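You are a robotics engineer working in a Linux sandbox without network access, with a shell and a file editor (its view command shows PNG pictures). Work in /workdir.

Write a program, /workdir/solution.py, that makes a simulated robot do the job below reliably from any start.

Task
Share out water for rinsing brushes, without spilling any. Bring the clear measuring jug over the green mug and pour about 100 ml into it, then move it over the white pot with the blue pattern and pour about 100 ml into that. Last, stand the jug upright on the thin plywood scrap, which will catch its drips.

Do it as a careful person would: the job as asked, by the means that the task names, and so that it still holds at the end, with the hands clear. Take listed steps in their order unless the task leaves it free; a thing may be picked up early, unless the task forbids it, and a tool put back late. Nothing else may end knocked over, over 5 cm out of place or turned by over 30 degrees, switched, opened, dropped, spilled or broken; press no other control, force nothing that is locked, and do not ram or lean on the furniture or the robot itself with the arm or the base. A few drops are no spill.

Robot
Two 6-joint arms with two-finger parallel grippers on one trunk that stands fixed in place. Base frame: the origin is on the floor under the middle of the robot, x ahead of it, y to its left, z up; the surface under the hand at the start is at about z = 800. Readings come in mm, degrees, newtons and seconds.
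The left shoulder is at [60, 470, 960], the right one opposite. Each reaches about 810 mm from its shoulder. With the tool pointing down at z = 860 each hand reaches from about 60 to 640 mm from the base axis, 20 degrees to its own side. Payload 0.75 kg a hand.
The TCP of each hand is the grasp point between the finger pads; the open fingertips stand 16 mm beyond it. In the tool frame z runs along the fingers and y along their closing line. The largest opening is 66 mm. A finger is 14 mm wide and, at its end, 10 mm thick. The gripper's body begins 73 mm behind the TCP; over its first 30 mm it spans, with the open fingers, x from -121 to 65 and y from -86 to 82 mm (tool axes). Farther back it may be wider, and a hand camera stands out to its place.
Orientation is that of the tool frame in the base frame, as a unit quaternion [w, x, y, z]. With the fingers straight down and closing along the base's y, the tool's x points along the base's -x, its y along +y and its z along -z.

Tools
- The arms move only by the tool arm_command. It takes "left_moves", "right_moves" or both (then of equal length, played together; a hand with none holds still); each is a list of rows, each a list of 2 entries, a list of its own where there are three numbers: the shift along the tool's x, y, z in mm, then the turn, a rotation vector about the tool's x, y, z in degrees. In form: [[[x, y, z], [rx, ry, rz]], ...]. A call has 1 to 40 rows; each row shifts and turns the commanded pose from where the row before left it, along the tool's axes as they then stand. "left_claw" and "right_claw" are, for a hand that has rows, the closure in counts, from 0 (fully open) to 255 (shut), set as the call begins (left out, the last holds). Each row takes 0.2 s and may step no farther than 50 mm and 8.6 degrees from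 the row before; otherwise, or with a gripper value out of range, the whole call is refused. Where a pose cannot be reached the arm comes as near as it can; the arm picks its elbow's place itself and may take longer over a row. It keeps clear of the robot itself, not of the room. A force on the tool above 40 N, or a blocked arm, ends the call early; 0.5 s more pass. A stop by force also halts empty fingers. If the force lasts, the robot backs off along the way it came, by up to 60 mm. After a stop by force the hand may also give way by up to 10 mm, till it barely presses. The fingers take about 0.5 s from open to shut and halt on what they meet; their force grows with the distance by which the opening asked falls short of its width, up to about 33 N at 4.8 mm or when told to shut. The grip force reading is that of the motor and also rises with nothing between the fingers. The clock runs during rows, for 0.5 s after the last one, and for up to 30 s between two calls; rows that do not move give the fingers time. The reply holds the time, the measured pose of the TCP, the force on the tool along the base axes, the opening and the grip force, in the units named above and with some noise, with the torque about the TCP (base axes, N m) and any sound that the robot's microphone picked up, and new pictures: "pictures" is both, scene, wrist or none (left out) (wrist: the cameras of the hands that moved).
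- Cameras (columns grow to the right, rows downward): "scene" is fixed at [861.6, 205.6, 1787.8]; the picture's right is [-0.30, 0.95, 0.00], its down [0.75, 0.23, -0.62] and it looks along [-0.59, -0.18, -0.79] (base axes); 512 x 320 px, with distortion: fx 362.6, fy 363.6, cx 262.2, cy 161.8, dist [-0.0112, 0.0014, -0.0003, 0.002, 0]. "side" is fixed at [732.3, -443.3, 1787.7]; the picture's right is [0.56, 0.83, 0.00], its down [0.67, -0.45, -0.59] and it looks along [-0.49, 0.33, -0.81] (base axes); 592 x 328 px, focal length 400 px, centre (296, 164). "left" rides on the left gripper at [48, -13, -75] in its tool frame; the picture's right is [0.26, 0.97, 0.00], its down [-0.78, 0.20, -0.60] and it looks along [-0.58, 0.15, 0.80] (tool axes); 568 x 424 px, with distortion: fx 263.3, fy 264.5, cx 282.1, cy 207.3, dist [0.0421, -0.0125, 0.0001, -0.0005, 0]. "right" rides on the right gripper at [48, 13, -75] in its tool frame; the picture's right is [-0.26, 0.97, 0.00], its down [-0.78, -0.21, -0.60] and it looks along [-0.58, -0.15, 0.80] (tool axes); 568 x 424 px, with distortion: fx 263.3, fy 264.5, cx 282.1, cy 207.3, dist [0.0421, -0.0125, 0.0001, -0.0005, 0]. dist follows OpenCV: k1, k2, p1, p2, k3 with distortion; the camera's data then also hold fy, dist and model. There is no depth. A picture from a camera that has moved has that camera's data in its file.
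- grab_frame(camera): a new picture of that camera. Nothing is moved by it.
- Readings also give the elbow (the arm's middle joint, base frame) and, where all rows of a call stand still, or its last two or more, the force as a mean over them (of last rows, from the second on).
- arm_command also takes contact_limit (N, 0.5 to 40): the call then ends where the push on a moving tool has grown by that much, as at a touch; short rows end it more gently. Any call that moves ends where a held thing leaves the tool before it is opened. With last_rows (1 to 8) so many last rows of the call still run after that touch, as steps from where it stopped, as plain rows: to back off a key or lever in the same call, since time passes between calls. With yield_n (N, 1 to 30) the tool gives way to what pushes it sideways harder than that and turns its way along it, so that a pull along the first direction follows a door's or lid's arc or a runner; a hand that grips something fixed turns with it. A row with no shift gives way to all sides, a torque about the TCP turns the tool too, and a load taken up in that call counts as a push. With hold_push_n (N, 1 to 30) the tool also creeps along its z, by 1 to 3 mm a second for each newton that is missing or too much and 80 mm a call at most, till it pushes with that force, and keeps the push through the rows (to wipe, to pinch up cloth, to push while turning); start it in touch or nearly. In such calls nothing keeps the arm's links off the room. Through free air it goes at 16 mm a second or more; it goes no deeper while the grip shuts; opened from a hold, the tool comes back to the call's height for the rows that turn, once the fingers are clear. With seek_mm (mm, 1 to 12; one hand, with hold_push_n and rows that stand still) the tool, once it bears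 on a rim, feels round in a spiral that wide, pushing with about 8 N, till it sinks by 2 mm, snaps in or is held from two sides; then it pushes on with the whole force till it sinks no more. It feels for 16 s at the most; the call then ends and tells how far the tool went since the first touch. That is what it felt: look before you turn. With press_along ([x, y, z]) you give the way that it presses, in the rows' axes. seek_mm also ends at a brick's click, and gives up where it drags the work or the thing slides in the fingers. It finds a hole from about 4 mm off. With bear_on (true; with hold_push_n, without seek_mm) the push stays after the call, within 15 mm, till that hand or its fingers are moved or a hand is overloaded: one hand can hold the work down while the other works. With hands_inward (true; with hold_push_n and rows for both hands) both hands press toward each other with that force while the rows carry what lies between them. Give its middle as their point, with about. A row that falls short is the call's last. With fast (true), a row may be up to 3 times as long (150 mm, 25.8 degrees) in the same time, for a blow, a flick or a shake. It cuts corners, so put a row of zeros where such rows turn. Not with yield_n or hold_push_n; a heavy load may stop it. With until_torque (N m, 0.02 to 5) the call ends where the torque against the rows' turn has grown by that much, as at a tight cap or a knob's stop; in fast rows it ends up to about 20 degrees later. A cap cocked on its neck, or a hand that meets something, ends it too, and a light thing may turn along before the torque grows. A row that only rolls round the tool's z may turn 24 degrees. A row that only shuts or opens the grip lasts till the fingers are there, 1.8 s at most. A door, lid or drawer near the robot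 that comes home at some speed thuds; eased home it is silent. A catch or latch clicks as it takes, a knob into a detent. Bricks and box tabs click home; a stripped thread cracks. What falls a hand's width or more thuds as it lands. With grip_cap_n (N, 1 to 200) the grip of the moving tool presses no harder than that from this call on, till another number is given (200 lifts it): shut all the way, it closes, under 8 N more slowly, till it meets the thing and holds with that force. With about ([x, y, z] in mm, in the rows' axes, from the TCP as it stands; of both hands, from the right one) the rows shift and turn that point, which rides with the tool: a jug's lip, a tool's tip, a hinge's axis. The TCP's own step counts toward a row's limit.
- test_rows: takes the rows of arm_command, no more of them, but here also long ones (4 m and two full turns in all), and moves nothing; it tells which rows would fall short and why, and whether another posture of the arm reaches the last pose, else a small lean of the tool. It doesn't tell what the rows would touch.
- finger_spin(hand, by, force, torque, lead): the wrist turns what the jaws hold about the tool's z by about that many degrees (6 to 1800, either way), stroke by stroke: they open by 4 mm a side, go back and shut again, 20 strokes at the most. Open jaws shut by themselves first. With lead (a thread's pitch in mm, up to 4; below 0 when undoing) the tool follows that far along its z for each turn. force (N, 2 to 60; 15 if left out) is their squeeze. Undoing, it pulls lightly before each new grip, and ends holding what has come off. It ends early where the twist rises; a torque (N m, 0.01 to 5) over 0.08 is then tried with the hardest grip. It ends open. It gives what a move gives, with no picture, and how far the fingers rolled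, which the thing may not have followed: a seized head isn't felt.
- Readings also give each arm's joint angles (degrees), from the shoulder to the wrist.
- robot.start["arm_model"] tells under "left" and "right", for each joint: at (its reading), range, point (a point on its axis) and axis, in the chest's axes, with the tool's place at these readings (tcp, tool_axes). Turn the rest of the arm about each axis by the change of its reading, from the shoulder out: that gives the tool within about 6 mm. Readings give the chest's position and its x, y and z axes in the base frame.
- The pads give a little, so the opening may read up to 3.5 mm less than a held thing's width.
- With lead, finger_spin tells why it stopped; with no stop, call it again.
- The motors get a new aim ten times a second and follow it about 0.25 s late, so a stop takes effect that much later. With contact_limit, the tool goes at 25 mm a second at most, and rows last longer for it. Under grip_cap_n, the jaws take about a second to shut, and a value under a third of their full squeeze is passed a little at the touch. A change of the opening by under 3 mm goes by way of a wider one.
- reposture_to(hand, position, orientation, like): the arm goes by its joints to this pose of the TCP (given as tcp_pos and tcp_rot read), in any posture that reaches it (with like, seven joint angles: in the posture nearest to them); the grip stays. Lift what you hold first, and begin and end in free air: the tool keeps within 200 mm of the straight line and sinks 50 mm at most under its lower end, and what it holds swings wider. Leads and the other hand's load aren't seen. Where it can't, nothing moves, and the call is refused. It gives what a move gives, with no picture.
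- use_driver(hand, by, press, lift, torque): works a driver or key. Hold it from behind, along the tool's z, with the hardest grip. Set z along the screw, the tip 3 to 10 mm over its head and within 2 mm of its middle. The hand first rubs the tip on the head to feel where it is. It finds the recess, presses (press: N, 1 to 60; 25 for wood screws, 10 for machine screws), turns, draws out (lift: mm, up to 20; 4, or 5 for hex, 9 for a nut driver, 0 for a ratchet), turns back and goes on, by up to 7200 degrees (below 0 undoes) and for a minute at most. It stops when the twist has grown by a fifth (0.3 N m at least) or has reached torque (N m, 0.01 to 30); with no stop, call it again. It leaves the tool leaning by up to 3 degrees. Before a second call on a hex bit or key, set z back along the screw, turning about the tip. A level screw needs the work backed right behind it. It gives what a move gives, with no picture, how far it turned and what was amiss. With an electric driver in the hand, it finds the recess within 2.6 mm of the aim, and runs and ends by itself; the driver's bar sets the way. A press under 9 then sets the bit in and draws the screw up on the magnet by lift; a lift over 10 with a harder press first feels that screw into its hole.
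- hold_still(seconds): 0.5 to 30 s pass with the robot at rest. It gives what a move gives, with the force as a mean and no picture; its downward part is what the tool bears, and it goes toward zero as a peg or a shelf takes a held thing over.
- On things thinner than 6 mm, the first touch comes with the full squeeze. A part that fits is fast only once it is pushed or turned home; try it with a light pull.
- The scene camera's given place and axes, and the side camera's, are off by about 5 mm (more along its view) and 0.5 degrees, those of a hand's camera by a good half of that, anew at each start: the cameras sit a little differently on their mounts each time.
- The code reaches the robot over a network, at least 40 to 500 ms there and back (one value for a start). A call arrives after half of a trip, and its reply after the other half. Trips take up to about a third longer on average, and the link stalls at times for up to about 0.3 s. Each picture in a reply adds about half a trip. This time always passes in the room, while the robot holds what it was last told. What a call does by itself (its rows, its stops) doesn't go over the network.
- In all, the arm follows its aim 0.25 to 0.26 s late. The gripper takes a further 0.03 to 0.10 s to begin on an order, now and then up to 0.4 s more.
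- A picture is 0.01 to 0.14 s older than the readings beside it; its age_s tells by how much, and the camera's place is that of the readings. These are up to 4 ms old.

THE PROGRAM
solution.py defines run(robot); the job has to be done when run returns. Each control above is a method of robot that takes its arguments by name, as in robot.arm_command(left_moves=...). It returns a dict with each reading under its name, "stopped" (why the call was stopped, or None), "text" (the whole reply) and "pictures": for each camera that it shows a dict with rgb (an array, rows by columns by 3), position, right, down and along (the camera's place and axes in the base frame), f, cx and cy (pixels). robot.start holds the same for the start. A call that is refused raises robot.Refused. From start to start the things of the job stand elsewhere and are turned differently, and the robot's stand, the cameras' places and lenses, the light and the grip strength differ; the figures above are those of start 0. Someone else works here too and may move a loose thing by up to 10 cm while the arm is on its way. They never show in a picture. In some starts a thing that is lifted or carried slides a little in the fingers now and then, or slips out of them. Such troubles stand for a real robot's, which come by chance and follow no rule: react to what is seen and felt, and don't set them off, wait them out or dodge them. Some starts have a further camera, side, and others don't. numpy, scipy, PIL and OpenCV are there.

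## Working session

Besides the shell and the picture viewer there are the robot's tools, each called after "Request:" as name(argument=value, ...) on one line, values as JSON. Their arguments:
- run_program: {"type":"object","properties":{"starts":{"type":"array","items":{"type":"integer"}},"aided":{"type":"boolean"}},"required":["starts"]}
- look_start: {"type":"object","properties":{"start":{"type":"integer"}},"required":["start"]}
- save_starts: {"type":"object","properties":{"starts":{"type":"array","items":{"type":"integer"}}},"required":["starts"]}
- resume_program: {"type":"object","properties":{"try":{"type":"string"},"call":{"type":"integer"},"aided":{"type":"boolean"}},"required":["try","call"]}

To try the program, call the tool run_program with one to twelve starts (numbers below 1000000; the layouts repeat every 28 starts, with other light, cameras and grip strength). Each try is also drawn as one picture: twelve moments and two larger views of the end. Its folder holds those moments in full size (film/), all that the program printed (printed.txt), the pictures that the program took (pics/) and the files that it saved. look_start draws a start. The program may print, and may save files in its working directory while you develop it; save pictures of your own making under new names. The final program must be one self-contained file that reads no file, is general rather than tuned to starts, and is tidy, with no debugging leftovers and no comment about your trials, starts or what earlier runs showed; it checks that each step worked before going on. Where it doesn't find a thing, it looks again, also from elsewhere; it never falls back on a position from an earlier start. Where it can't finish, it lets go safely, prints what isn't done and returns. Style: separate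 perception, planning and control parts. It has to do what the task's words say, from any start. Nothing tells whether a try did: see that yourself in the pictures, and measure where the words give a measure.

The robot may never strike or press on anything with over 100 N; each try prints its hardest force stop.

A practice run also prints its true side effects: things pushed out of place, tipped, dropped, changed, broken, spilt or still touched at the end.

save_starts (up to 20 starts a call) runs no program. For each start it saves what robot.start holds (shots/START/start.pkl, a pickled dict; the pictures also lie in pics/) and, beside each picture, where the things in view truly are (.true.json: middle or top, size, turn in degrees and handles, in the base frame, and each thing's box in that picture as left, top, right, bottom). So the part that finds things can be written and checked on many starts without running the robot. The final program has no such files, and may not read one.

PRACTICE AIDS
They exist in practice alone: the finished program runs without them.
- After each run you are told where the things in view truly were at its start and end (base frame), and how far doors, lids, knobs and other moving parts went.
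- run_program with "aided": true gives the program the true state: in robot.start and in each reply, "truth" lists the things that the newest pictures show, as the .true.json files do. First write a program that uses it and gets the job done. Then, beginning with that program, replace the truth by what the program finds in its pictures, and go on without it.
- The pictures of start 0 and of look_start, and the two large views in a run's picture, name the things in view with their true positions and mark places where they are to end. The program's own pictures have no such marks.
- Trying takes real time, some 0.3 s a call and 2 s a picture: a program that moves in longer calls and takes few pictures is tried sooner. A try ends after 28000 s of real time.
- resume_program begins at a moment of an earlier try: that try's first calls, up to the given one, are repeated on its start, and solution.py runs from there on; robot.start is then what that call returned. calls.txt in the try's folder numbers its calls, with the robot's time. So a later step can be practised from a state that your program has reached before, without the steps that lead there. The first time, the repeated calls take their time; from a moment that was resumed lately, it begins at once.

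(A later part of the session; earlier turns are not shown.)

```bash
cd /workdir; ls; ls src dev runs; wc -l src/*; cat dev/build.sh
```

```text
__pycache__
crops.py
dev
mont.py
pics
runs
shots
solution.py
src
start0
tmp
tools_list.py
dev:
base.py
build.sh
e1.py
e2.py
e3.py
e4.py
e5.py
e6.py
e7.py
exp.py
f1.py
geo0.py
geo1.pkl
geo1.py
hook.py
id0.pkl
id0.py
id1.py
id2.pkl
id2.py
id3.py
id4.py
id5.py
id6.py
lib.py
lv0.py
lv1.py
lv2.py
lv3.py
mont.py
pr.sh
s3.py
s4.py
s6.py
s7.py
s8.py
s9.py
sc.py
showlog.py
t1.py
t2.py
t3.py
t4.py
t5.py
use.sh
vs.py
w1.py
x1.py
x2.py
x3.py
y1.py
y2.py
z1.py
z2.py
z3.py
z4.py
z5.py
z6.py
z7.py
z8.py
z9.py

runs:
003_start9
004_start18
005_start18
006_start18
007_start18
008_start14
008_start21
008_start9
009_start12
009_start21
009_start3
009_start9
010_start12
010_start17
011_start17
012_start12
012_start17
013_start12
013_start17
014_start12
014_start17
014_start40
014_start45
015_start12
015_start17
015_start40
015_start45
016_start13
016_start3
016_start40
017_start14
018_start14
018_start17
018_start19
018_start21
018_start27
018_start6
019_start11
019_start42
019_start47
019_start49
019_start55
019_start62

src:
a_geometry.py
b_robot.py
c_things.py
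d_picture.py
e_belief.py
f_eyes.py
g_planning.py
h_control.py
i_job.py
   83 src/a_geometry.py
   87 src/b_robot.py
  195 src/c_things.py
  105 src/d_picture.py
  280 src/e_belief.py
  153 src/f_eyes.py
  454 src/g_planning.py
  163 src/h_control.py
  538 src/i_job.py
 2058 total
#!/bin/bash
cd /workdir/dev; cat ../src/[a-z]_*.py > ../solution.py; for f in "$@"; do cat $f >> ../solution.py; done; python -m pyflakes ../solution.py 2>/dev/null; python -m py_compile ../solution.py
```

```bash
cd /workdir; cat src/a_geometry.py src/b_robot.py src/c_things.py
```

```text
"""Share out water from the measuring jug, then stand the jug on the plywood.

Parts: geometry, robot model, models of the things, perception, planning,
control, and the job that ties them together. Units: mm, degrees, ml, seconds.
"""
import contextlib
import itertools
import math
from collections import Counter
from dataclasses import dataclass, replace

import cv2
import numpy as np
from scipy.spatial.transform import Rotation


# =============================================================================
# Geometry
# =============================================================================

def turn(axis, degrees):
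    """4x4 turn(s) about axis 0, 1 or 2; `degrees` may be an array."""
    a = np.radians(np.asarray(degrees, float))
    i, j = (axis + 1) % 3, (axis + 2) % 3
    m = np.zeros(a.shape + (4, 4))
    m[..., axis, axis] = m[..., 3, 3] = 1
    m[..., i, i] = m[..., j, j] = np.cos(a)
    m[..., j, i] = np.sin(a)
    m[..., i, j] = -m[..., j, i]
    return m


def shift(x, y, z):
    """4x4 shift(s); the arguments may be arrays."""
    p = np.stack(np.broadcast_arrays(x, y, z), -1).astype(float)
    m = np.zeros(p.shape[:-1] + (4, 4)) + np.eye(4)
    m[..., :3, 3] = p
    return m


def inverse(m):
    out = np.zeros(m.shape)
    out[..., :3, :3] = np.swapaxes(m[..., :3, :3], -1, -2)
    out[..., :3, 3] = -(out[..., :3, :3] @ m[..., :3, 3:])[..., 0]
    out[..., 3, 3] = 1
    return out


def apply(m, points):
    """Carry points (n x 3) by the pose(s) m."""
    return points @ np.swapaxes(m[..., :3, :3], -1, -2) + m[..., None, :3, 3]


def from_twist(twist):
    """Pose(s) from rotation vector (degrees) and shift."""
    twist = np.asarray(twist, float)
    m = shift(twist[..., 3], twist[..., 4], twist[..., 5])
    m[..., :3, :3] = Rotation.from_rotvec(np.radians(twist[..., :3])).as_matrix()
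    return m


def to_twist(m):
    flat = m.reshape(-1, 4, 4)
    spin = np.degrees(Rotation.from_matrix(flat[:, :3, :3]).as_rotvec())
    return np.hstack([spin, flat[:, :3, 3]]).reshape(m.shape[:-2] + (6,))


def wrap(degrees):
    return (degrees + 180) % 360 - 180


def unit(v):
    return v / (np.linalg.norm(v, axis=-1, keepdims=True) + 1e-12)


def heading(m):
    """Compass direction of a pose's x axis."""
    return np.degrees(np.arctan2(m[..., 1, 0], m[..., 0, 0]))


def lean(m):
    """Angle between a pose's z axis and the vertical."""
    return np.degrees(np.arccos(np.clip(m[..., 2, 2], -1, 1)))


# =============================================================================
# Robot model
# =============================================================================

HANDS = ("left", "right")
OTHER = {"left": "right", "right": "left"}
MIRROR = {"left": -1, "right": 1}
SHOULDER = {"left": np.array([60.0, 470, 960]), "right": np.array([60.0, -470, 960])}
UPPER_ARM, UPPER_ARM_BEND = math.hypot(300, 60), math.degrees(math.atan2(60, 300))
FOREARM, HAND_LENGTH = 300.0, 199.8
JOINT_RANGE = np.array([[-175, 175], [-104, 70], [2, 178], [-175, 175], [-105, 126], [-175, 175]])
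FULL_OPENING = 66.2


def arm_frames(hand, q):
    """Frames of the six links for joint angles q (... x 6); the last is the tool."""
    q, s = np.asarray(q, float), MIRROR[hand]
    steps = (shift(*SHOULDER[hand]) @ turn(2, s * q[..., 0]),
             turn(1, q[..., 1]),
             shift(60, 0, 300) @ turn(1, q[..., 2] - 90),
             shift(200, 0, 0) @ turn(0, s * q[..., 3]),
             shift(FOREARM - 200, 0, 0) @ turn(1, q[..., 4]),
             shift(HAND_LENGTH, 0, 0) @ turn(0, s * q[..., 5]) @ turn(1, 90))
    return list(itertools.accumulate(steps, np.matmul))


def tool_pose(hand, q):
    return arm_frames(hand, q)[-1]


def joints_for(hand, pose, wrist):
    """Joint angles for tool pose(s), the wrist bent down (+1) or up (-1); NaN if too far."""
    s = MIRROR[hand]
    w = pose[..., :3, 3] - HAND_LENGTH * pose[..., :3, 2] - SHOULDER[hand]
    swing = np.degrees(np.arctan2(w[..., 1], w[..., 0]))
    d = np.linalg.norm(w, axis=-1)
    with np.errstate(invalid="ignore"):
        bend = np.arccos((d * d - UPPER_ARM ** 2 - FOREARM ** 2) / (2 * UPPER_ARM * FOREARM))
        rise = np.arcsin(w[..., 2] / d) + np.arccos(
            (d * d + UPPER_ARM ** 2 - FOREARM ** 2) / (2 * UPPER_ARM * d))
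    shoulder = 90 - np.degrees(rise) - UPPER_ARM_BEND
    elbow = np.degrees(bend) + UPPER_ARM_BEND
    m = turn(1, 90 - shoulder - elbow) @ turn(2, -swing) @ pose @ turn(1, -90)
    pitch = wrist * np.degrees(np.arccos(np.clip(m[..., 0, 0], -1, 1)))
    twist = np.degrees(np.arctan2(wrist * m[..., 1, 0], -wrist * m[..., 2, 0]))
    roll = np.degrees(np.arctan2(wrist * m[..., 0, 1], wrist * m[..., 0, 2]))
    return np.stack([s * swing, shoulder, elbow, s * twist, pitch, s * roll], -1)


def joint_torques(hand, frames, point):
    """Torque on each joint (N m) from a weight of 1 N at a point."""
    axes = np.array([frame[:3, axis] for frame, axis in zip(frames, (2, 1, 1, 0, 1, 2))])
    levers = point - np.array([frame[:3, 3] for frame in frames])
    s = MIRROR[hand]
    return (np.cross(levers, [0, 0, -0.001]) * axes).sum(1) * [s, 1, 1, s, 1, s]


def joint_margin(q):
    """Degrees left to the nearest joint limit; very low where there is no posture."""
    room = np.minimum(q - JOINT_RANGE[:, 0], JOINT_RANGE[:, 1] - q).min(-1)
    return np.nan_to_num(room, nan=-999.0)


def hand_balls(opening):
    """Balls (x, y, z, radius) that fill the hand, in the tool frame; the first eight are fingers."""
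    half = opening / 2
    fingers = [(0, side * (half + out), z, r) for side in (-1, 1)
               for out, z, r in ((3, 10, 6), (5, -6, 11), (9, -28, 19), (13, -54, 26))]
    rail = [(x, y, -88, 16) for x in (-9, 9) for y in (-68, -45, -15, 15, 45, 68)]
    fittings = [(54, -10, -82, 15), (54, 10, -82, 15), (-50, 0, -130, 22),
                (-92, -10, -118, 31), (-92, 10, -118, 31), (0, 0, -125, 40), (0, 0, -165, 40)]
    return np.array(fingers + rail + fittings, float)


FOREARM_BALLS = np.array([(x, 0, 0, 42) for x in range(0, 301, 50)], float)
UPPER_ARM_BALLS = np.array([(0, 0, z, 48) for z in range(0, 301, 60)], float)


def arm_balls(frames, opening):
    """Balls (... x n x 4) that fill the hand, the forearm and the upper arm, in that order."""
    parts = []
    for link, balls in ((5, hand_balls(opening)), (2, FOREARM_BALLS), (1, UPPER_ARM_BALLS)):
        centres = apply(frames[link], balls[:, :3])
        parts.append(np.concatenate([centres, 0 * centres[..., :1] + balls[:, 3:]], -1))
    return np.concatenate(parts, -2)


# =============================================================================
# Models of the things (origin: middle of the foot; jug spout and mug handle on +x)
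# =============================================================================

TABLE_Z = 800.0
UP = np.array([0.0, 0, 1])
CLEAR, GREEN, PALE, TAN, RED = range(5)     # colour features in which an edge may show

JUG_HEIGHT, JUG_FOOT, JUG_TOP, JUG_SPOUT = 145.0, 49.8, 59.7, 11.6
JUG_FLOOR, JUG_WALL = 4.8, 1.8
HANDLE_X, HANDLE_TOP, HANDLE_END, HANDLE_BEND = -94.6, 132.5, 42.0, 16.6
HANDLE_WIDTH, HANDLE_THICKNESS = 22.0, 12.0
LIP = np.array([JUG_TOP + JUG_SPOUT, 0, JUG_HEIGHT])
THROAT_X, THROAT_Z = 56.5, 126.3        # where the wall gives way to the spout
SCALE = np.array([20.3, 36.4, 52.0, 67.1, 81.4, 95.3, 108.7, 121.9])    # heights of its marks, 125 ml apart
MUG_RADIUS, MUG_HEIGHT = 39.0, 95.0
POT_RADIUS, POT_HEIGHT = 82.3, 125.0
PLYWOOD_SIZE = (171.2, 114.8, 6.0)

# Upright cylinders (x, radius, height) that contain each thing.
SOLIDS = {"jug": [(0, 61, 146), (58, 14, 146), (-72, 13, 139), (-90, 13, 139)],
          "mug": [(0, 40, 95), (50, 12, 91), (66, 12, 82)],
          "pot": [(0, 84, 125)],
          "plywood": []}
MIDDLES = {"jug": np.array([-15.0, 0, 80]), "mug": np.array([0.0, 0, 70]),
           "pot": np.array([0.0, 0, 90]), "plywood": np.zeros(3)}


def circle(radius, z, angles):
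    c, s = np.cos(angles), np.sin(angles)
    return np.stack([radius * c, radius * s, z + 0 * c], -1)


def around(n):
    return (np.arange(n) + 0.5) * 2 * np.pi / n - np.pi


def jug_radius(z):
    return JUG_FOOT + (JUG_TOP - JUG_FOOT) * z / JUG_HEIGHT


def jug_rim(angles, spout=JUG_SPOUT):
    return circle(JUG_TOP + spout * np.exp(-(angles / 0.31) ** 2), JUG_HEIGHT, angles)


def edge(points, along, inward, feature):
    """Rows of: point, direction of the edge, direction to its bright side, feature."""
    return np.column_stack([points, along, inward, np.full(len(points), feature)])


def ring_edge(points, feature):
    along = unit(np.roll(points, -1, 0) - np.roll(points, 1, 0))
    return edge(points, along, along[:, [1, 0, 2]] * [-1, 1, 0], feature)


def body_edge(eye, foot_radius, top_radius, height, corner, feature, n):
    """Silhouette of a tapered, round body with a rounded foot, seen from `eye`."""
    taper = (top_radius - foot_radius) / height
    rows = []
    reach = (foot_radius + taper * eye[2]) / (math.hypot(eye[0], eye[1]) + 1e-9)
    z = np.linspace(corner, height, n + 2)[1:-1]
    for side in (-1, 1) if abs(reach) < 0.97 else ():
        a = np.full(n, math.atan2(eye[1], eye[0]) + side * math.acos(reach))
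        out = circle(1, 0, a)
        rows.append(edge(circle(foot_radius + taper * z, z, a), out * taper + [0, 0, 1], -out, feature))
    a = around(4 * n)
    out = circle(1, 0, a)
    core = circle(foot_radius + taper * corner - corner, corner, a)
    across, up = ((eye - core) * out).sum(1), eye[2] - corner
    slope = np.arctan2(up, across) - np.arccos(np.minimum(corner / np.hypot(across, up), 1))
    normal = out * np.cos(slope)[:, None] + np.sin(slope)[:, None] * [0, 0, 1]
    foot = edge(core + corner * normal, circle(1, 0, a + np.pi / 2), -normal, feature)
    return np.vstack(rows + [foot[(slope < -taper) & (slope > -np.pi / 2)]])


def handle_edge(eye, x, z, half_width, half_thickness, feature):
    """Silhouette of an oval bar that runs through the points (x, 0, z)."""
    spine = np.stack([x, 0 * x, z], -1)
    along = unit(np.gradient(spine, axis=0))
    flat = along[:, ::-1] * [-1, 0, 1]
    normal = unit(np.cross(along, eye - spine))
    a, b = half_width * normal[:, 1:2], half_thickness * (normal * flat).sum(1, keepdims=True)
    offset = (half_width * a * [0, 1, 0] + half_thickness * b * flat) / (np.hypot(a, b) + 1e-9)
    side_on = np.abs((along * unit(eye - spine)).sum(1)) < 0.97
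    return np.vstack([edge(spine + s * offset, along, -s * normal, feature)[side_on] for s in (-1, 1)])


def clear_of_body(eye, edges, radius, height):
    """The edges whose line of sight misses an upright cylinder on the origin."""
    points = edges[:, :3]
    ray = points[:, None] + np.linspace(-160, 160, 41)[:, None] * unit(eye - points)[:, None]
    inside = (np.hypot(ray[..., 0], ray[..., 1]) < radius) & (np.abs(ray[..., 2] - height / 2) < height / 2)
    return edges[~inside.any(1)]


def scale_edges(eye):
    """Borders of the red strokes and numbers on the jug's wall, where they are legible."""
    rows = []
    for angles, heights, half, across in (((71, 75), SCALE, 0.6, False), ((82,), SCALE[1::2], 0.6, False),
                                          ((91, 95, 99), SCALE[1:6:2], 2.9, False),
                                          ((91, 96, 101), SCALE[7:], 2.2, False), ((95,), SCALE[1:6:2], 6.0, True)):
        a, z = (grid.ravel() for grid in np.meshgrid(np.radians(angles), heights))
        points, round_about = circle(jug_radius(z), z, a), circle(1, 0, a + np.pi / 2)
        along, out = (0 * points + UP, round_about) if across else (round_about, 0 * points + UP)
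        distance, ray = np.linalg.norm(eye - points, axis=1), unit(eye - points)
        facing = (circle(1, 0, a) * ray).sum(1)
        blurred = np.hypot(half, distance / 250 / np.linalg.norm(np.cross(ray, out), axis=1))[:, None]
        legible = (distance < 560 * np.abs(facing) ** 0.7) & ((facing > 0) | (z > 60))
        rows += [edge(points + side * blurred * out, along, -side * out, RED)[legible] for side in (-1, 1)]
    return np.vstack(rows)


def jug_edges(eye, plain):
    """Edges to be seen from `eye`; `plain` leaves out what depends on the thing's turn."""
    a = around(60)
    rim = ring_edge(jug_rim(a, 0 if plain else JUG_SPOUT), CLEAR)
    far = (circle(1, (JUG_FOOT - JUG_TOP) / JUG_HEIGHT, a) * (eye - rim[:, :3])).sum(1) < 0
    body = body_edge(eye, JUG_FOOT, JUG_TOP, JUG_HEIGHT, 3.7, CLEAR, 14)
    if plain:
        return np.vstack([rim[far], body])
    under_spout = (np.abs(body[:, 1]) < 0.75 * body[:, 0]) & (body[:, 2] > 80)
    bend = np.linspace(0, np.pi / 2, 5)[1:-1]
    x0, z0 = HANDLE_X + HANDLE_BEND, HANDLE_TOP - HANDLE_BEND
    x = np.r_[np.linspace(-63, x0, 5), x0 - HANDLE_BEND * np.sin(bend), np.full(11, HANDLE_X)]
    z = np.r_[np.full(5, HANDLE_TOP), z0 + HANDLE_BEND * np.cos(bend), np.linspace(z0, HANDLE_END + 6, 11)]
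    handle = handle_edge(eye, x, z, HANDLE_WIDTH / 2, HANDLE_THICKNESS / 2, CLEAR)
    return np.vstack([rim[far], body[~under_spout], handle, scale_edges(eye)])


def mug_edges(eye, plain):
    rows = [ring_edge(circle(MUG_RADIUS, MUG_HEIGHT - 0.4, around(40)), PALE),
            body_edge(eye, MUG_RADIUS, MUG_RADIUS, MUG_HEIGHT, 7.7, GREEN, 9)]
    if not plain:
        a = np.linspace(-1.25, 1.25, 11)
        handle = handle_edge(eye, 40.1 + 31 * np.cos(a), 55 + 31 * np.sin(a), 7.2, 4.6, GREEN)
        rows.append(clear_of_body(eye, handle, MUG_RADIUS + 2, MUG_HEIGHT))
    return np.vstack(rows)


def pot_edges(eye, plain):
    return np.vstack([ring_edge(circle(POT_RADIUS, POT_HEIGHT - 2, around(60)), CLEAR),
                      body_edge(eye, 73.6, POT_RADIUS, POT_HEIGHT - 5, 27, CLEAR, 9)])


def plywood_edges(eye, plain):
    length, width, thickness = PLYWOOD_SIZE
    rows = []
    for quarter, (reach, half) in enumerate([(length / 2, width / 2), (width / 2, length / 2)] * 2):
        frame = turn(2, 90 * quarter)
        y = np.linspace(6 - half, half - 6, round(half / 4))
        z = thickness if eye @ frame[:3, 0] < reach else 0.7 * thickness
        points = apply(frame, np.stack([reach + 0 * y, y, z + 0 * y], -1))
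        rows.append(edge(points, 0 * points + frame[:3, 1], 0 * points - frame[:3, 0], TAN))
    return np.vstack(rows)


EDGES = {"mug": mug_edges, "plywood": plywood_edges, "pot": pot_edges, "jug": jug_edges}


# --- the water in the jug ----------------------------------------------------------

def water_edges(level, up):
    """Outline of the surface; `level` is its height on the jug's axis."""
    a, inset = around(72), JUG_WALL + 1.2
    slant = np.cos(a) * up[0] / up[2] + np.sin(a) * up[1] / up[2]
    z = level - (jug_radius(level) - inset) * slant
    return ring_edge(circle(jug_radius(z) - inset, z, a), CLEAR)


LEVELS = np.arange(JUG_FLOOR, JUG_HEIGHT, 1.0)
LEVEL_VOLUMES = np.r_[0, np.cumsum(np.pi * (jug_radius(LEVELS[1:] - 0.5) - JUG_WALL) ** 2)] / 1000


def volume_at_level(level):
    return float(np.interp(level, LEVELS, LEVEL_VOLUMES))


def level_of_volume(volume):
    return float(np.interp(volume, LEVEL_VOLUMES, LEVELS))


def capacity(tilt):
    """Water that stays in the jug when it is tipped toward its spout."""
    z = LEVELS + 0.5
    radius = jug_radius(z) - JUG_WALL
    shore = np.clip((THROAT_X - (THROAT_Z - z) / math.tan(math.radians(tilt))) / radius, -1, 1)
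    return float((radius ** 2 * (np.arccos(shore) - shore * np.sqrt(1 - shore ** 2))).sum() / 1000)


def tilt_for_volume(volume):
    """Tilt at which just this much water stays in the jug."""
    tilts = np.arange(85.0, 20, -1)
    return float(np.interp(volume, [capacity(tilt) for tilt in tilts], tilts))
```

```bash
cd /workdir; cat src/d_picture.py src/e_belief.py
```

```text
# =============================================================================
# Perception
# =============================================================================

FEATURE_MIX = np.array([[-0.55, 0, 1], [-0.5, 1, -0.5], [0, 0, 1], [1, 0, 0], [0.5, -1, 0.5]], np.float32)
FEATURE_STEP = np.array([4.0, 6.0, 16.0, 24.0, 2.8])     # a plain edge in each feature
FINGER_OUTLINE = np.array([[x, y, z] for z, half, inner, outer in ((18, 8, -1, 5), (-55, 33, 4, 40))
                           for x in (-half, half) for y in (inner, outer)], float)


class Picture:
    """One camera picture with its lens model and colour features."""

    def __init__(self, name, data):
        self.name = name
        self.rgb = data["rgb"]
        u, _, v = np.linalg.svd(np.array([data["right"], data["down"], data["along"]]).T)
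        self.stated_pose = shift(*data["position"])
        self.stated_pose[:3, :3] = u @ v
        self.focal = np.array([data["f"], data.get("fy", data["f"])], float)
        self.centre = np.array([data["cx"], data["cy"]], float)
        self.distortion = np.array(data.get("dist", np.zeros(5)), float)
        mixed = cv2.GaussianBlur(self.rgb.astype(np.float32), (0, 0), 0.7) @ FEATURE_MIX.T
        self.features = np.ascontiguousarray(mixed / FEATURE_STEP, np.float32)
        self.open = np.zeros(self.rgb.shape[:2], np.uint8)
        self.open[3:-3, 3:-3] = 1
        soft = cv2.GaussianBlur(self.features, (0, 0), 1.0)
        slope = np.stack([cv2.Sobel(soft, cv2.CV_32F, *d) / 3 for d in ((1, 0), (0, 1))], -1)
        self.slope = slope / (np.linalg.norm(slope, axis=-1, keepdims=True) + 0.5)

    def project(self, points):
        """Pixels of points given in the camera's frame; NaN behind or far beside it."""
        depth = np.where(points[..., 2] > 5, points[..., 2], np.nan)
        x, y = points[..., 0] / depth, points[..., 1] / depth
        r = np.minimum(x * x + y * y, 2.5)
        k1, k2, p1, p2, k3 = self.distortion
        bent = np.stack([x * k + 2 * p1 * x * y + p2 * (r + 2 * x * x),
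                         y * k + p1 * (r + 2 * y * y) + 2 * p2 * x * y], -1)
        return bent * self.focal + self.centre

    def hide(self, points):
        """Mask out the convex body with these corners (camera frame)."""
        pixels = self.project(points)
        pixels = np.clip(pixels[np.isfinite(pixels).all(1)], -4000, 4000)
        if len(pixels) > 2:
            cv2.fillConvexPoly(self.open, cv2.convexHull(pixels.astype(np.int32)), 0)

    def shows(self, pixels):
        height, width = self.open.shape
        p = np.nan_to_num(pixels, nan=-1.0)
        return self.open[np.clip(p[..., 1], 0, height - 1).astype(int),
                         np.clip(p[..., 0], 0, width - 1).astype(int)] > 0

    def sample(self, image, pixels):
        p = np.nan_to_num(pixels, nan=-9.0).astype(np.float32)
        return cv2.remap(image, p[..., 0], p[..., 1], cv2.INTER_LINEAR, borderMode=cv2.BORDER_REPLICATE)

    def trace(self, edges, pose):
        """Pixels and inward normals of model edges whose owner has `pose` in the camera's frame."""
        points = edges[:, :3]
        pixels = self.project(apply(pose, points))
        along = unit(self.project(apply(pose, points + 0.2 * edges[:, 3:6])) - pixels)
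        inward = self.project(apply(pose, points + 0.2 * edges[:, 6:9])) - pixels
        normal = np.stack([-along[:, 1], along[:, 0]], -1)
        return pixels, normal * np.sign((normal * inward).sum(1, keepdims=True))

    def agreement(self, pixels, normal, feature, moves):
        """How well the edges match the picture, summed, after each move (n x 2, pixels)."""
        height, width = self.open.shape
        x, y = (np.rint(pixels[:, k:k + 1] + moves[:, k]).astype(np.int32) for k in (0, 1))
        index = np.clip(y, 0, height - 1) * width + np.clip(x, 0, width - 1)
        slope = self.slope.reshape(-1, 2)[index * len(FEATURE_MIX) + feature.astype(np.int32)[:, None]]
        match = slope[..., 0] * normal[:, :1] + slope[..., 1] * normal[:, 1:]
        return (np.maximum(match, 0) ** 3 * self.open.ravel()[index]).sum(0)

    def steps(self, pixels, normal, feature, reach):
        """Offsets along each normal, and how much the feature rises there."""
        offsets = np.arange(-reach - 1, reach + 1.01, 0.5)
        line = pixels[:, None] + offsets[:, None] * normal[:, None]
        beside = 1.5 * normal[:, None, ::-1] * [1, -1]
        level = sum(self.sample(self.features, line + k * beside) for k in (-1, 0, 1)) / 3
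        level = level[np.arange(len(pixels)), :, feature.astype(int)]
        return offsets[2:-2], level[:, 4:] - level[:, :-4]

    def nearest_edges(self, pixels, normal, feature, spread):
        """For each model point the offset to the likeliest edge, and that edge's weight."""
        offsets, rise = self.steps(pixels, normal, feature, max(3, round(3 * spread)))
        peak = np.zeros(rise.shape, bool)
        peak[:, 1:-1] = (rise[:, 1:-1] > rise[:, :-2]) & (rise[:, 1:-1] >= rise[:, 2:])
        score = peak * np.tanh(np.maximum(rise - 0.25, 0)) * np.exp(-0.5 * (offsets / spread / 1.5) ** 2)
        rows, best = np.arange(len(pixels)), np.clip(score.argmax(1), 1, len(offsets) - 2)
        a, b, c = (rise[rows, best + k] for k in (-1, 0, 1))
        fine = np.clip(0.5 * (a - c) / (a - 2 * b + c - 1e-9), -1, 1)
        return offsets[best] + 0.5 * fine, score[rows, best]

    def edge_motion(self, edges, pose, normal):
        """How far each edge point moves along its normal per unit twist of its owner."""
        points = edges[:, :3]
        seen = apply(pose, points)
        pull = normal * self.focal / seen[:, 2:]
        pull = np.column_stack([pull, -(pull * seen[:, :2]).sum(1) / seen[:, 2]]) @ pose[:3, :3]
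        return np.hstack([np.radians(np.cross(points, pull)), pull])


@dataclass
class View:
    """The edges of one thing as a camera should see them."""
    pose: np.ndarray        # of the thing in the camera's frame
    edges: np.ndarray
    pixels: np.ndarray
    normal: np.ndarray
    contrast: np.ndarray    # 0..1, how plainly each edge should show


@dataclass
class Fit:
    """A thing's pose in one picture."""
    twist: np.ndarray       # from the expected pose
    information: np.ndarray
    matched: float          # edge points that lie on an edge of the picture
    expected: float         # edge points that should

    @property
    def share(self):
        return self.matched / max(self.expected, 1.0)


def spread_of(degrees, millimetres):
    return np.array([degrees] * 3 + [millimetres] * 3, float)


class Belief:
    """Kalman estimate of the things' poses and of the errors of arms and cameras."""

    PRIORS = {**{hand + " joints": np.array([1.0, 0.4, 0.4, 3.5, 1.8, 2.4]) for hand in HANDS},
              **{hand + " base": spread_of(0.3, 5) for hand in HANDS},
              **{hand: spread_of(0.25, 2.7) for hand in HANDS},
              "scene": spread_of(0.4, 6), "side": spread_of(0.4, 6), "shake": spread_of(0.1, 0.7),
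              **{name: np.ones(6) for name in EDGES}}
    MODEL_NOISE = np.diag(spread_of(0.25, 0.5) ** 2)
    SCATTER = np.random.default_rng(0).normal(size=(30, 6)) * (np.arange(30) > 0)[:, None]

    def __init__(self):
        self.slot = {name: slice(6 * i, 6 * i + 6) for i, name in enumerate(self.PRIORS)}
        self.x = np.zeros(6 * len(self.slot))
        self.cov = np.diag(np.concatenate(list(self.PRIORS.values())) ** 2)
        self.anchor = {}        # pose of each known thing; of the held jug, in the tool frame
        self.unturned = set()   # round things whose turn is not known yet
        self.holder = None
        self.joints, self.opening = {}, {}
        self.overview = None    # a fixed camera's picture, for the table's brightness

    # --- poses ---------------------------------------------------------------

    def mounting(self, hand, x=None):
        x = self.x if x is None else x
        return shift(*SHOULDER[hand]) @ from_twist(x[..., self.slot[hand + " base"]]) @ shift(*-SHOULDER[hand])

    def frames(self, hand, q, x=None):
        """True link frames of an arm whose joints read q."""
        x = self.x if x is None else x
        base = self.mounting(hand, x)
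        return [base @ f for f in arm_frames(hand, q + x[..., self.slot[hand + " joints"]])]

    def tool(self, hand, q=None, x=None):
        return self.frames(hand, self.joints[hand] if q is None else q, x)[-1]

    def solve(self, hand, pose, wrist):
        """Joint readings at which the tool truly has `pose`."""
        return joints_for(hand, inverse(self.mounting(hand)) @ pose, wrist) - self.x[self.slot[hand + " joints"]]

    def balls(self, hand, q=None, opening=None):
        return arm_balls(self.frames(hand, self.joints[hand] if q is None else q),
                         self.opening[hand] if opening is None else opening)

    def camera(self, picture, x=None, q=None):
        x = self.x if x is None else x
        pose = picture.stated_pose
        if picture.name in HANDS:
            pose = self.tool(picture.name, picture.joints if q is None else q, x) @ picture.mount
        return pose @ from_twist(x[..., self.slot[picture.name]] + x[..., self.slot["shake"]])

    def pose(self, name, x=None):
        x = self.x if x is None else x
        pose = self.anchor[name] @ from_twist(x[..., self.slot[name]])
        return self.tool(self.holder, None, x) @ pose if name == "jug" and self.holder else pose

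    def grip(self):
        """Pose of the held jug in the tool frame."""
        return self.anchor["jug"] @ from_twist(self.x[self.slot["jug"]])

    def slope(self, function):
        """A pose-valued function of the state, and its twist per unit of each state."""
        poses = function(self.x + np.vstack([0 * self.x, 0.01 * np.eye(len(self.x))]))
        return poses[0], to_twist(inverse(poses[0]) @ poses[1:]).T / 0.01

    def doubt(self, function):
        """Standard deviation (mm) of the position that a pose-valued function of the state gives."""
        slope = self.slope(function)[1][3:]
        return math.sqrt(np.trace(slope @ self.cov @ slope.T))

    def tilt_doubt(self):
        """Standard deviation (degrees) of the jug's tilt toward its spout."""
        slope = self.slope(lambda x: self.pose("jug", x))[1][1]
        return math.sqrt(slope @ self.cov @ slope)

    def relation(self, picture, name, q=None):
        return self.slope(lambda x: inverse(self.camera(picture, x, q)) @ self.pose(name, x))

    # --- changes -------------------------------------------------------------

    def forget(self, name, cov):
        s = self.slot[name]
        self.x[s] = self.cov[s] = self.cov[:, s] = 0
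        self.cov[s, s] = cov

    def stand(self, name, x, y, yaw, place_sd, yaw_sd, z=TABLE_Z):
        """Believe that a thing stands upright at about this place."""
        self.anchor[name] = shift(x, y, z) @ turn(2, yaw)
        self.forget(name, np.diag(np.square([0.1, 0.1, yaw_sd, place_sd, place_sd, 0.3])))

    def spin(self, name, degrees, yaw_sd):
        """Believe that a thing is turned about its axis by that much more."""
        s = self.slot[name]
        change = np.eye(len(self.x))
        change[s, s] = np.kron(np.eye(2), turn(2, -degrees)[:3, :3])
        self.anchor[name] = self.anchor[name] @ turn(2, degrees)
        self.x, self.cov = change @ self.x, change @ self.cov @ change.T
        self.cov[s.start + 2, s.start + 2] += yaw_sd ** 2

    def take(self, hand, grip):
        """Believe that a hand carries the jug, at about this pose in its tool frame."""
        self.holder, self.anchor["jug"] = hand, grip
        self.forget("jug", np.zeros((6, 6)))
        self.loosen(2)

    def loosen(self, amount):
        """Allow for the held jug having slid and turned in the fingers."""
        grip, s = self.grip(), self.slot["jug"]
        slides = from_twist(np.diag(spread_of(0.01 * amount, 0.016 * amount)))
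        twists = 100 * to_twist(inverse(grip) @ slides @ grip)
        self.cov[s, s] += twists.T @ twists

    def release(self, z, place_sd):
        """Believe that the jug stands at height z below where it was held."""
        pose = self.pose("jug")
        self.holder = None
        self.stand("jug", *pose[:2, 3], heading(pose), place_sd, place_sd, z)

    def drop(self):
        """Believe nothing about where the jug is."""
        self.holder = None
        del self.anchor["jug"]

    def snapshot(self):
        return self.x.copy(), self.cov.copy(), dict(self.anchor), set(self.unturned)

    def restore(self, saved):
        self.x, self.cov, self.anchor, self.unturned = (part.copy() for part in saved)

    def correct(self, slope, twist, information):
        """Take in a measured twist, given with its (possibly singular) information."""
        pull = self.cov @ slope.T
        prior = slope @ pull + self.MODEL_NOISE
        self.x += pull @ np.linalg.solve(prior, twist)
        self.cov -= pull @ np.linalg.solve(information @ prior + np.eye(6), information) @ pull.T
        self.cov = (self.cov + self.cov.T) / 2

    # --- what a camera should see ----------------------------------------------

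    def blockers(self, picture, name):
        """Balls that may hide the named thing from this camera."""
        balls = [self.balls(hand) for hand in HANDS if hand != picture.name]
        for other, radius, z in (("mug", 45, 50), ("pot", 82, 68)):
            if other != name and other in self.anchor:
                balls.append([[*(self.pose(other)[:3, 3] + [0, 0, z]), radius]])
        return np.vstack(balls)

    def darkness(self, eye, points):
        """0..1: how dark the table is behind each point."""
        if self.overview is None:
            return np.ones(len(points))
        picture, camera, bright = self.overview
        ray = points - eye
        spots = points + ray * ((TABLE_Z - points[:, 2:]) / np.minimum(ray[:, 2:], -1))
        pixels = picture.project(apply(inverse(camera), spots))
        dark = 1 - 0.8 * picture.sample(bright, pixels[:, None])[:, 0]
        return np.where(picture.shows(pixels) & (spots[:, 0] < 700), dark, 0.4)

    def view(self, picture, name, pose, world, blockers, edges=None):
        """The visible edges of a thing at `pose` in the camera's frame and `world` in the room."""
        eye = inverse(pose)[:3, 3]
        if edges is None:
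            edges = EDGES[name](eye, name in self.unturned)
        pixels, normal = picture.trace(edges, pose)
        eye, points = apply(world, eye[None]), apply(world, edges[:, :3])
        ray, to_ball = unit(points - eye), blockers[:, :3] - eye
        along = ray @ to_ball.T
        in_line = ((to_ball ** 2).sum(1) - along ** 2 < blockers[:, 3] ** 2) & (along > 0)
        hidden = (in_line & (along < np.linalg.norm(points - eye, axis=1)[:, None] + 8)).any(1)
        keep = picture.shows(pixels) & np.isfinite(normal).all(1) & ~hidden
        contrast = np.ones(len(edges))
        if name in ("jug", "pot") and keep.any():
            behind = np.minimum(self.darkness(eye, points), np.where(in_line.any(1), 0.4, 1))
            contrast = np.where(edges[:, 9] == CLEAR, behind, 1)
        return View(pose, edges[keep], pixels[keep], normal[keep], contrast[keep])

    # --- measuring ---------------------------------------------------------------

    def fit(self, picture, name):
        """Find a thing near where it is believed to be. Returns the Fit and its slope."""
        pose, slope = self.relation(picture, name)
        prior = slope @ self.cov @ slope.T + self.MODEL_NOISE
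        world, blockers = self.pose(name), self.blockers(picture, name)

        def view_at(twist):
            move = from_twist(twist)
            return self.view(picture, name, pose @ move, world @ move, blockers)

        fits = [self._refine(picture, view_at, twist, prior)
                for twist in self._guesses(picture, view_at, prior)]
        stiffness = np.linalg.inv(prior)
        return max(fits, key=lambda f: f.matched - 0.5 * f.twist @ stiffness @ f.twist), slope

    def _guesses(self, picture, view_at, prior):
        """The best few twists from scattering the pose and sliding it over the picture."""
        view = view_at(np.zeros(6))
        if len(view.edges) < 12:
            return [np.zeros(6)]
        motion = picture.edge_motion(view.edges, view.pose, view.normal)
        if np.einsum("ij,jk,ik->i", motion, prior, motion).max() < 1.5 ** 2:
            return [np.zeros(6)]
        middle = np.tile(view.edges[:, :3].mean(0), (2, 1))
        slide = picture.edge_motion(middle, view.pose, np.eye(2))
        slide_cov = slide @ prior @ slide.T
        gain = prior @ slide.T @ np.linalg.inv(slide_cov)
        reach = min(60, math.ceil(3.5 * math.sqrt(slide_cov.diagonal().max())))
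        steps = np.arange(-reach, reach + 1, 1 + reach // 12)
        moves = np.stack(np.meshgrid(steps, steps), -1).reshape(-1, 2)
        unlikely = 0.25 * np.einsum("ij,jk,ik->i", moves, np.linalg.inv(slide_cov), moves)
        found = []
        for twist in self.SCATTER @ np.linalg.cholesky(prior).T:
            twist = twist - gain @ slide @ twist
            view = view_at(twist)
            score = picture.agreement(view.pixels, view.normal, view.edges[:, 9], moves) - unlikely
            found.append((score.max(), twist + gain @ moves[score.argmax()]))
        return [twist for _, twist in sorted(found, key=lambda f: -f[0])[:4]]

    @staticmethod
    def _refine(picture, view_at, twist, prior):
        stiffness = np.linalg.inv(prior)
        for spread in (2.5, 2.5, 2, 1.5, 1.5, 1, 1, 1):
            view = view_at(twist)
            if len(view.edges) < 12:
                return Fit(twist, np.zeros((6, 6)), 0, 0)
            offset, found = picture.nearest_edges(view.pixels, view.normal, view.edges[:, 9], spread)
            motion = picture.edge_motion(view.edges, view.pose, view.normal)
            noise = 0.65 * spread
            weight = found * view.contrast / (noise ** 2 + offset ** 2)
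            information = motion.T @ (weight[:, None] * motion)
            twist = twist + np.linalg.solve(information + stiffness,
                                            motion.T @ (weight * offset) - stiffness @ twist)
        on_edge = (np.abs(offset) < 0.9) & (found > 0.3)
        return Fit(twist, information, float(on_edge @ view.contrast), float(view.contrast.sum()))

    def search(self, picture, name, tiles, yaws, half=30, step=4):
        """Scores, places and yaws of the best stand in each square tile of the table."""
        camera, blockers = inverse(self.camera(picture)), self.blockers(picture, name)
        steps = np.arange(-half, half + 1, step)
        cells = np.stack([*np.meshgrid(steps, steps), np.full((len(steps),) * 2, 40)], -1).reshape(-1, 3)
        found = []
        for (x, y), yaw in itertools.product(tiles, yaws):
            world = shift(x, y, TABLE_Z) @ turn(2, yaw)
            edges = EDGES[name](inverse(camera @ world)[:3, 3], True)
            view = self.view(picture, name, camera @ world, world, blockers, edges)
            if len(view.edges) < 20:
                continue
            spots = picture.project(apply(camera, np.vstack([[0, 0, 40], cells]) + world[:3, 3]))
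            score = picture.agreement(view.pixels, view.normal, view.edges[:, 9],
                                      np.nan_to_num(spots[1:] - spots[0], nan=999))
            found.append((score.max(), *(cells[score.argmax(), :2] + [x, y]), yaw))
        return sorted(found, reverse=True)
```

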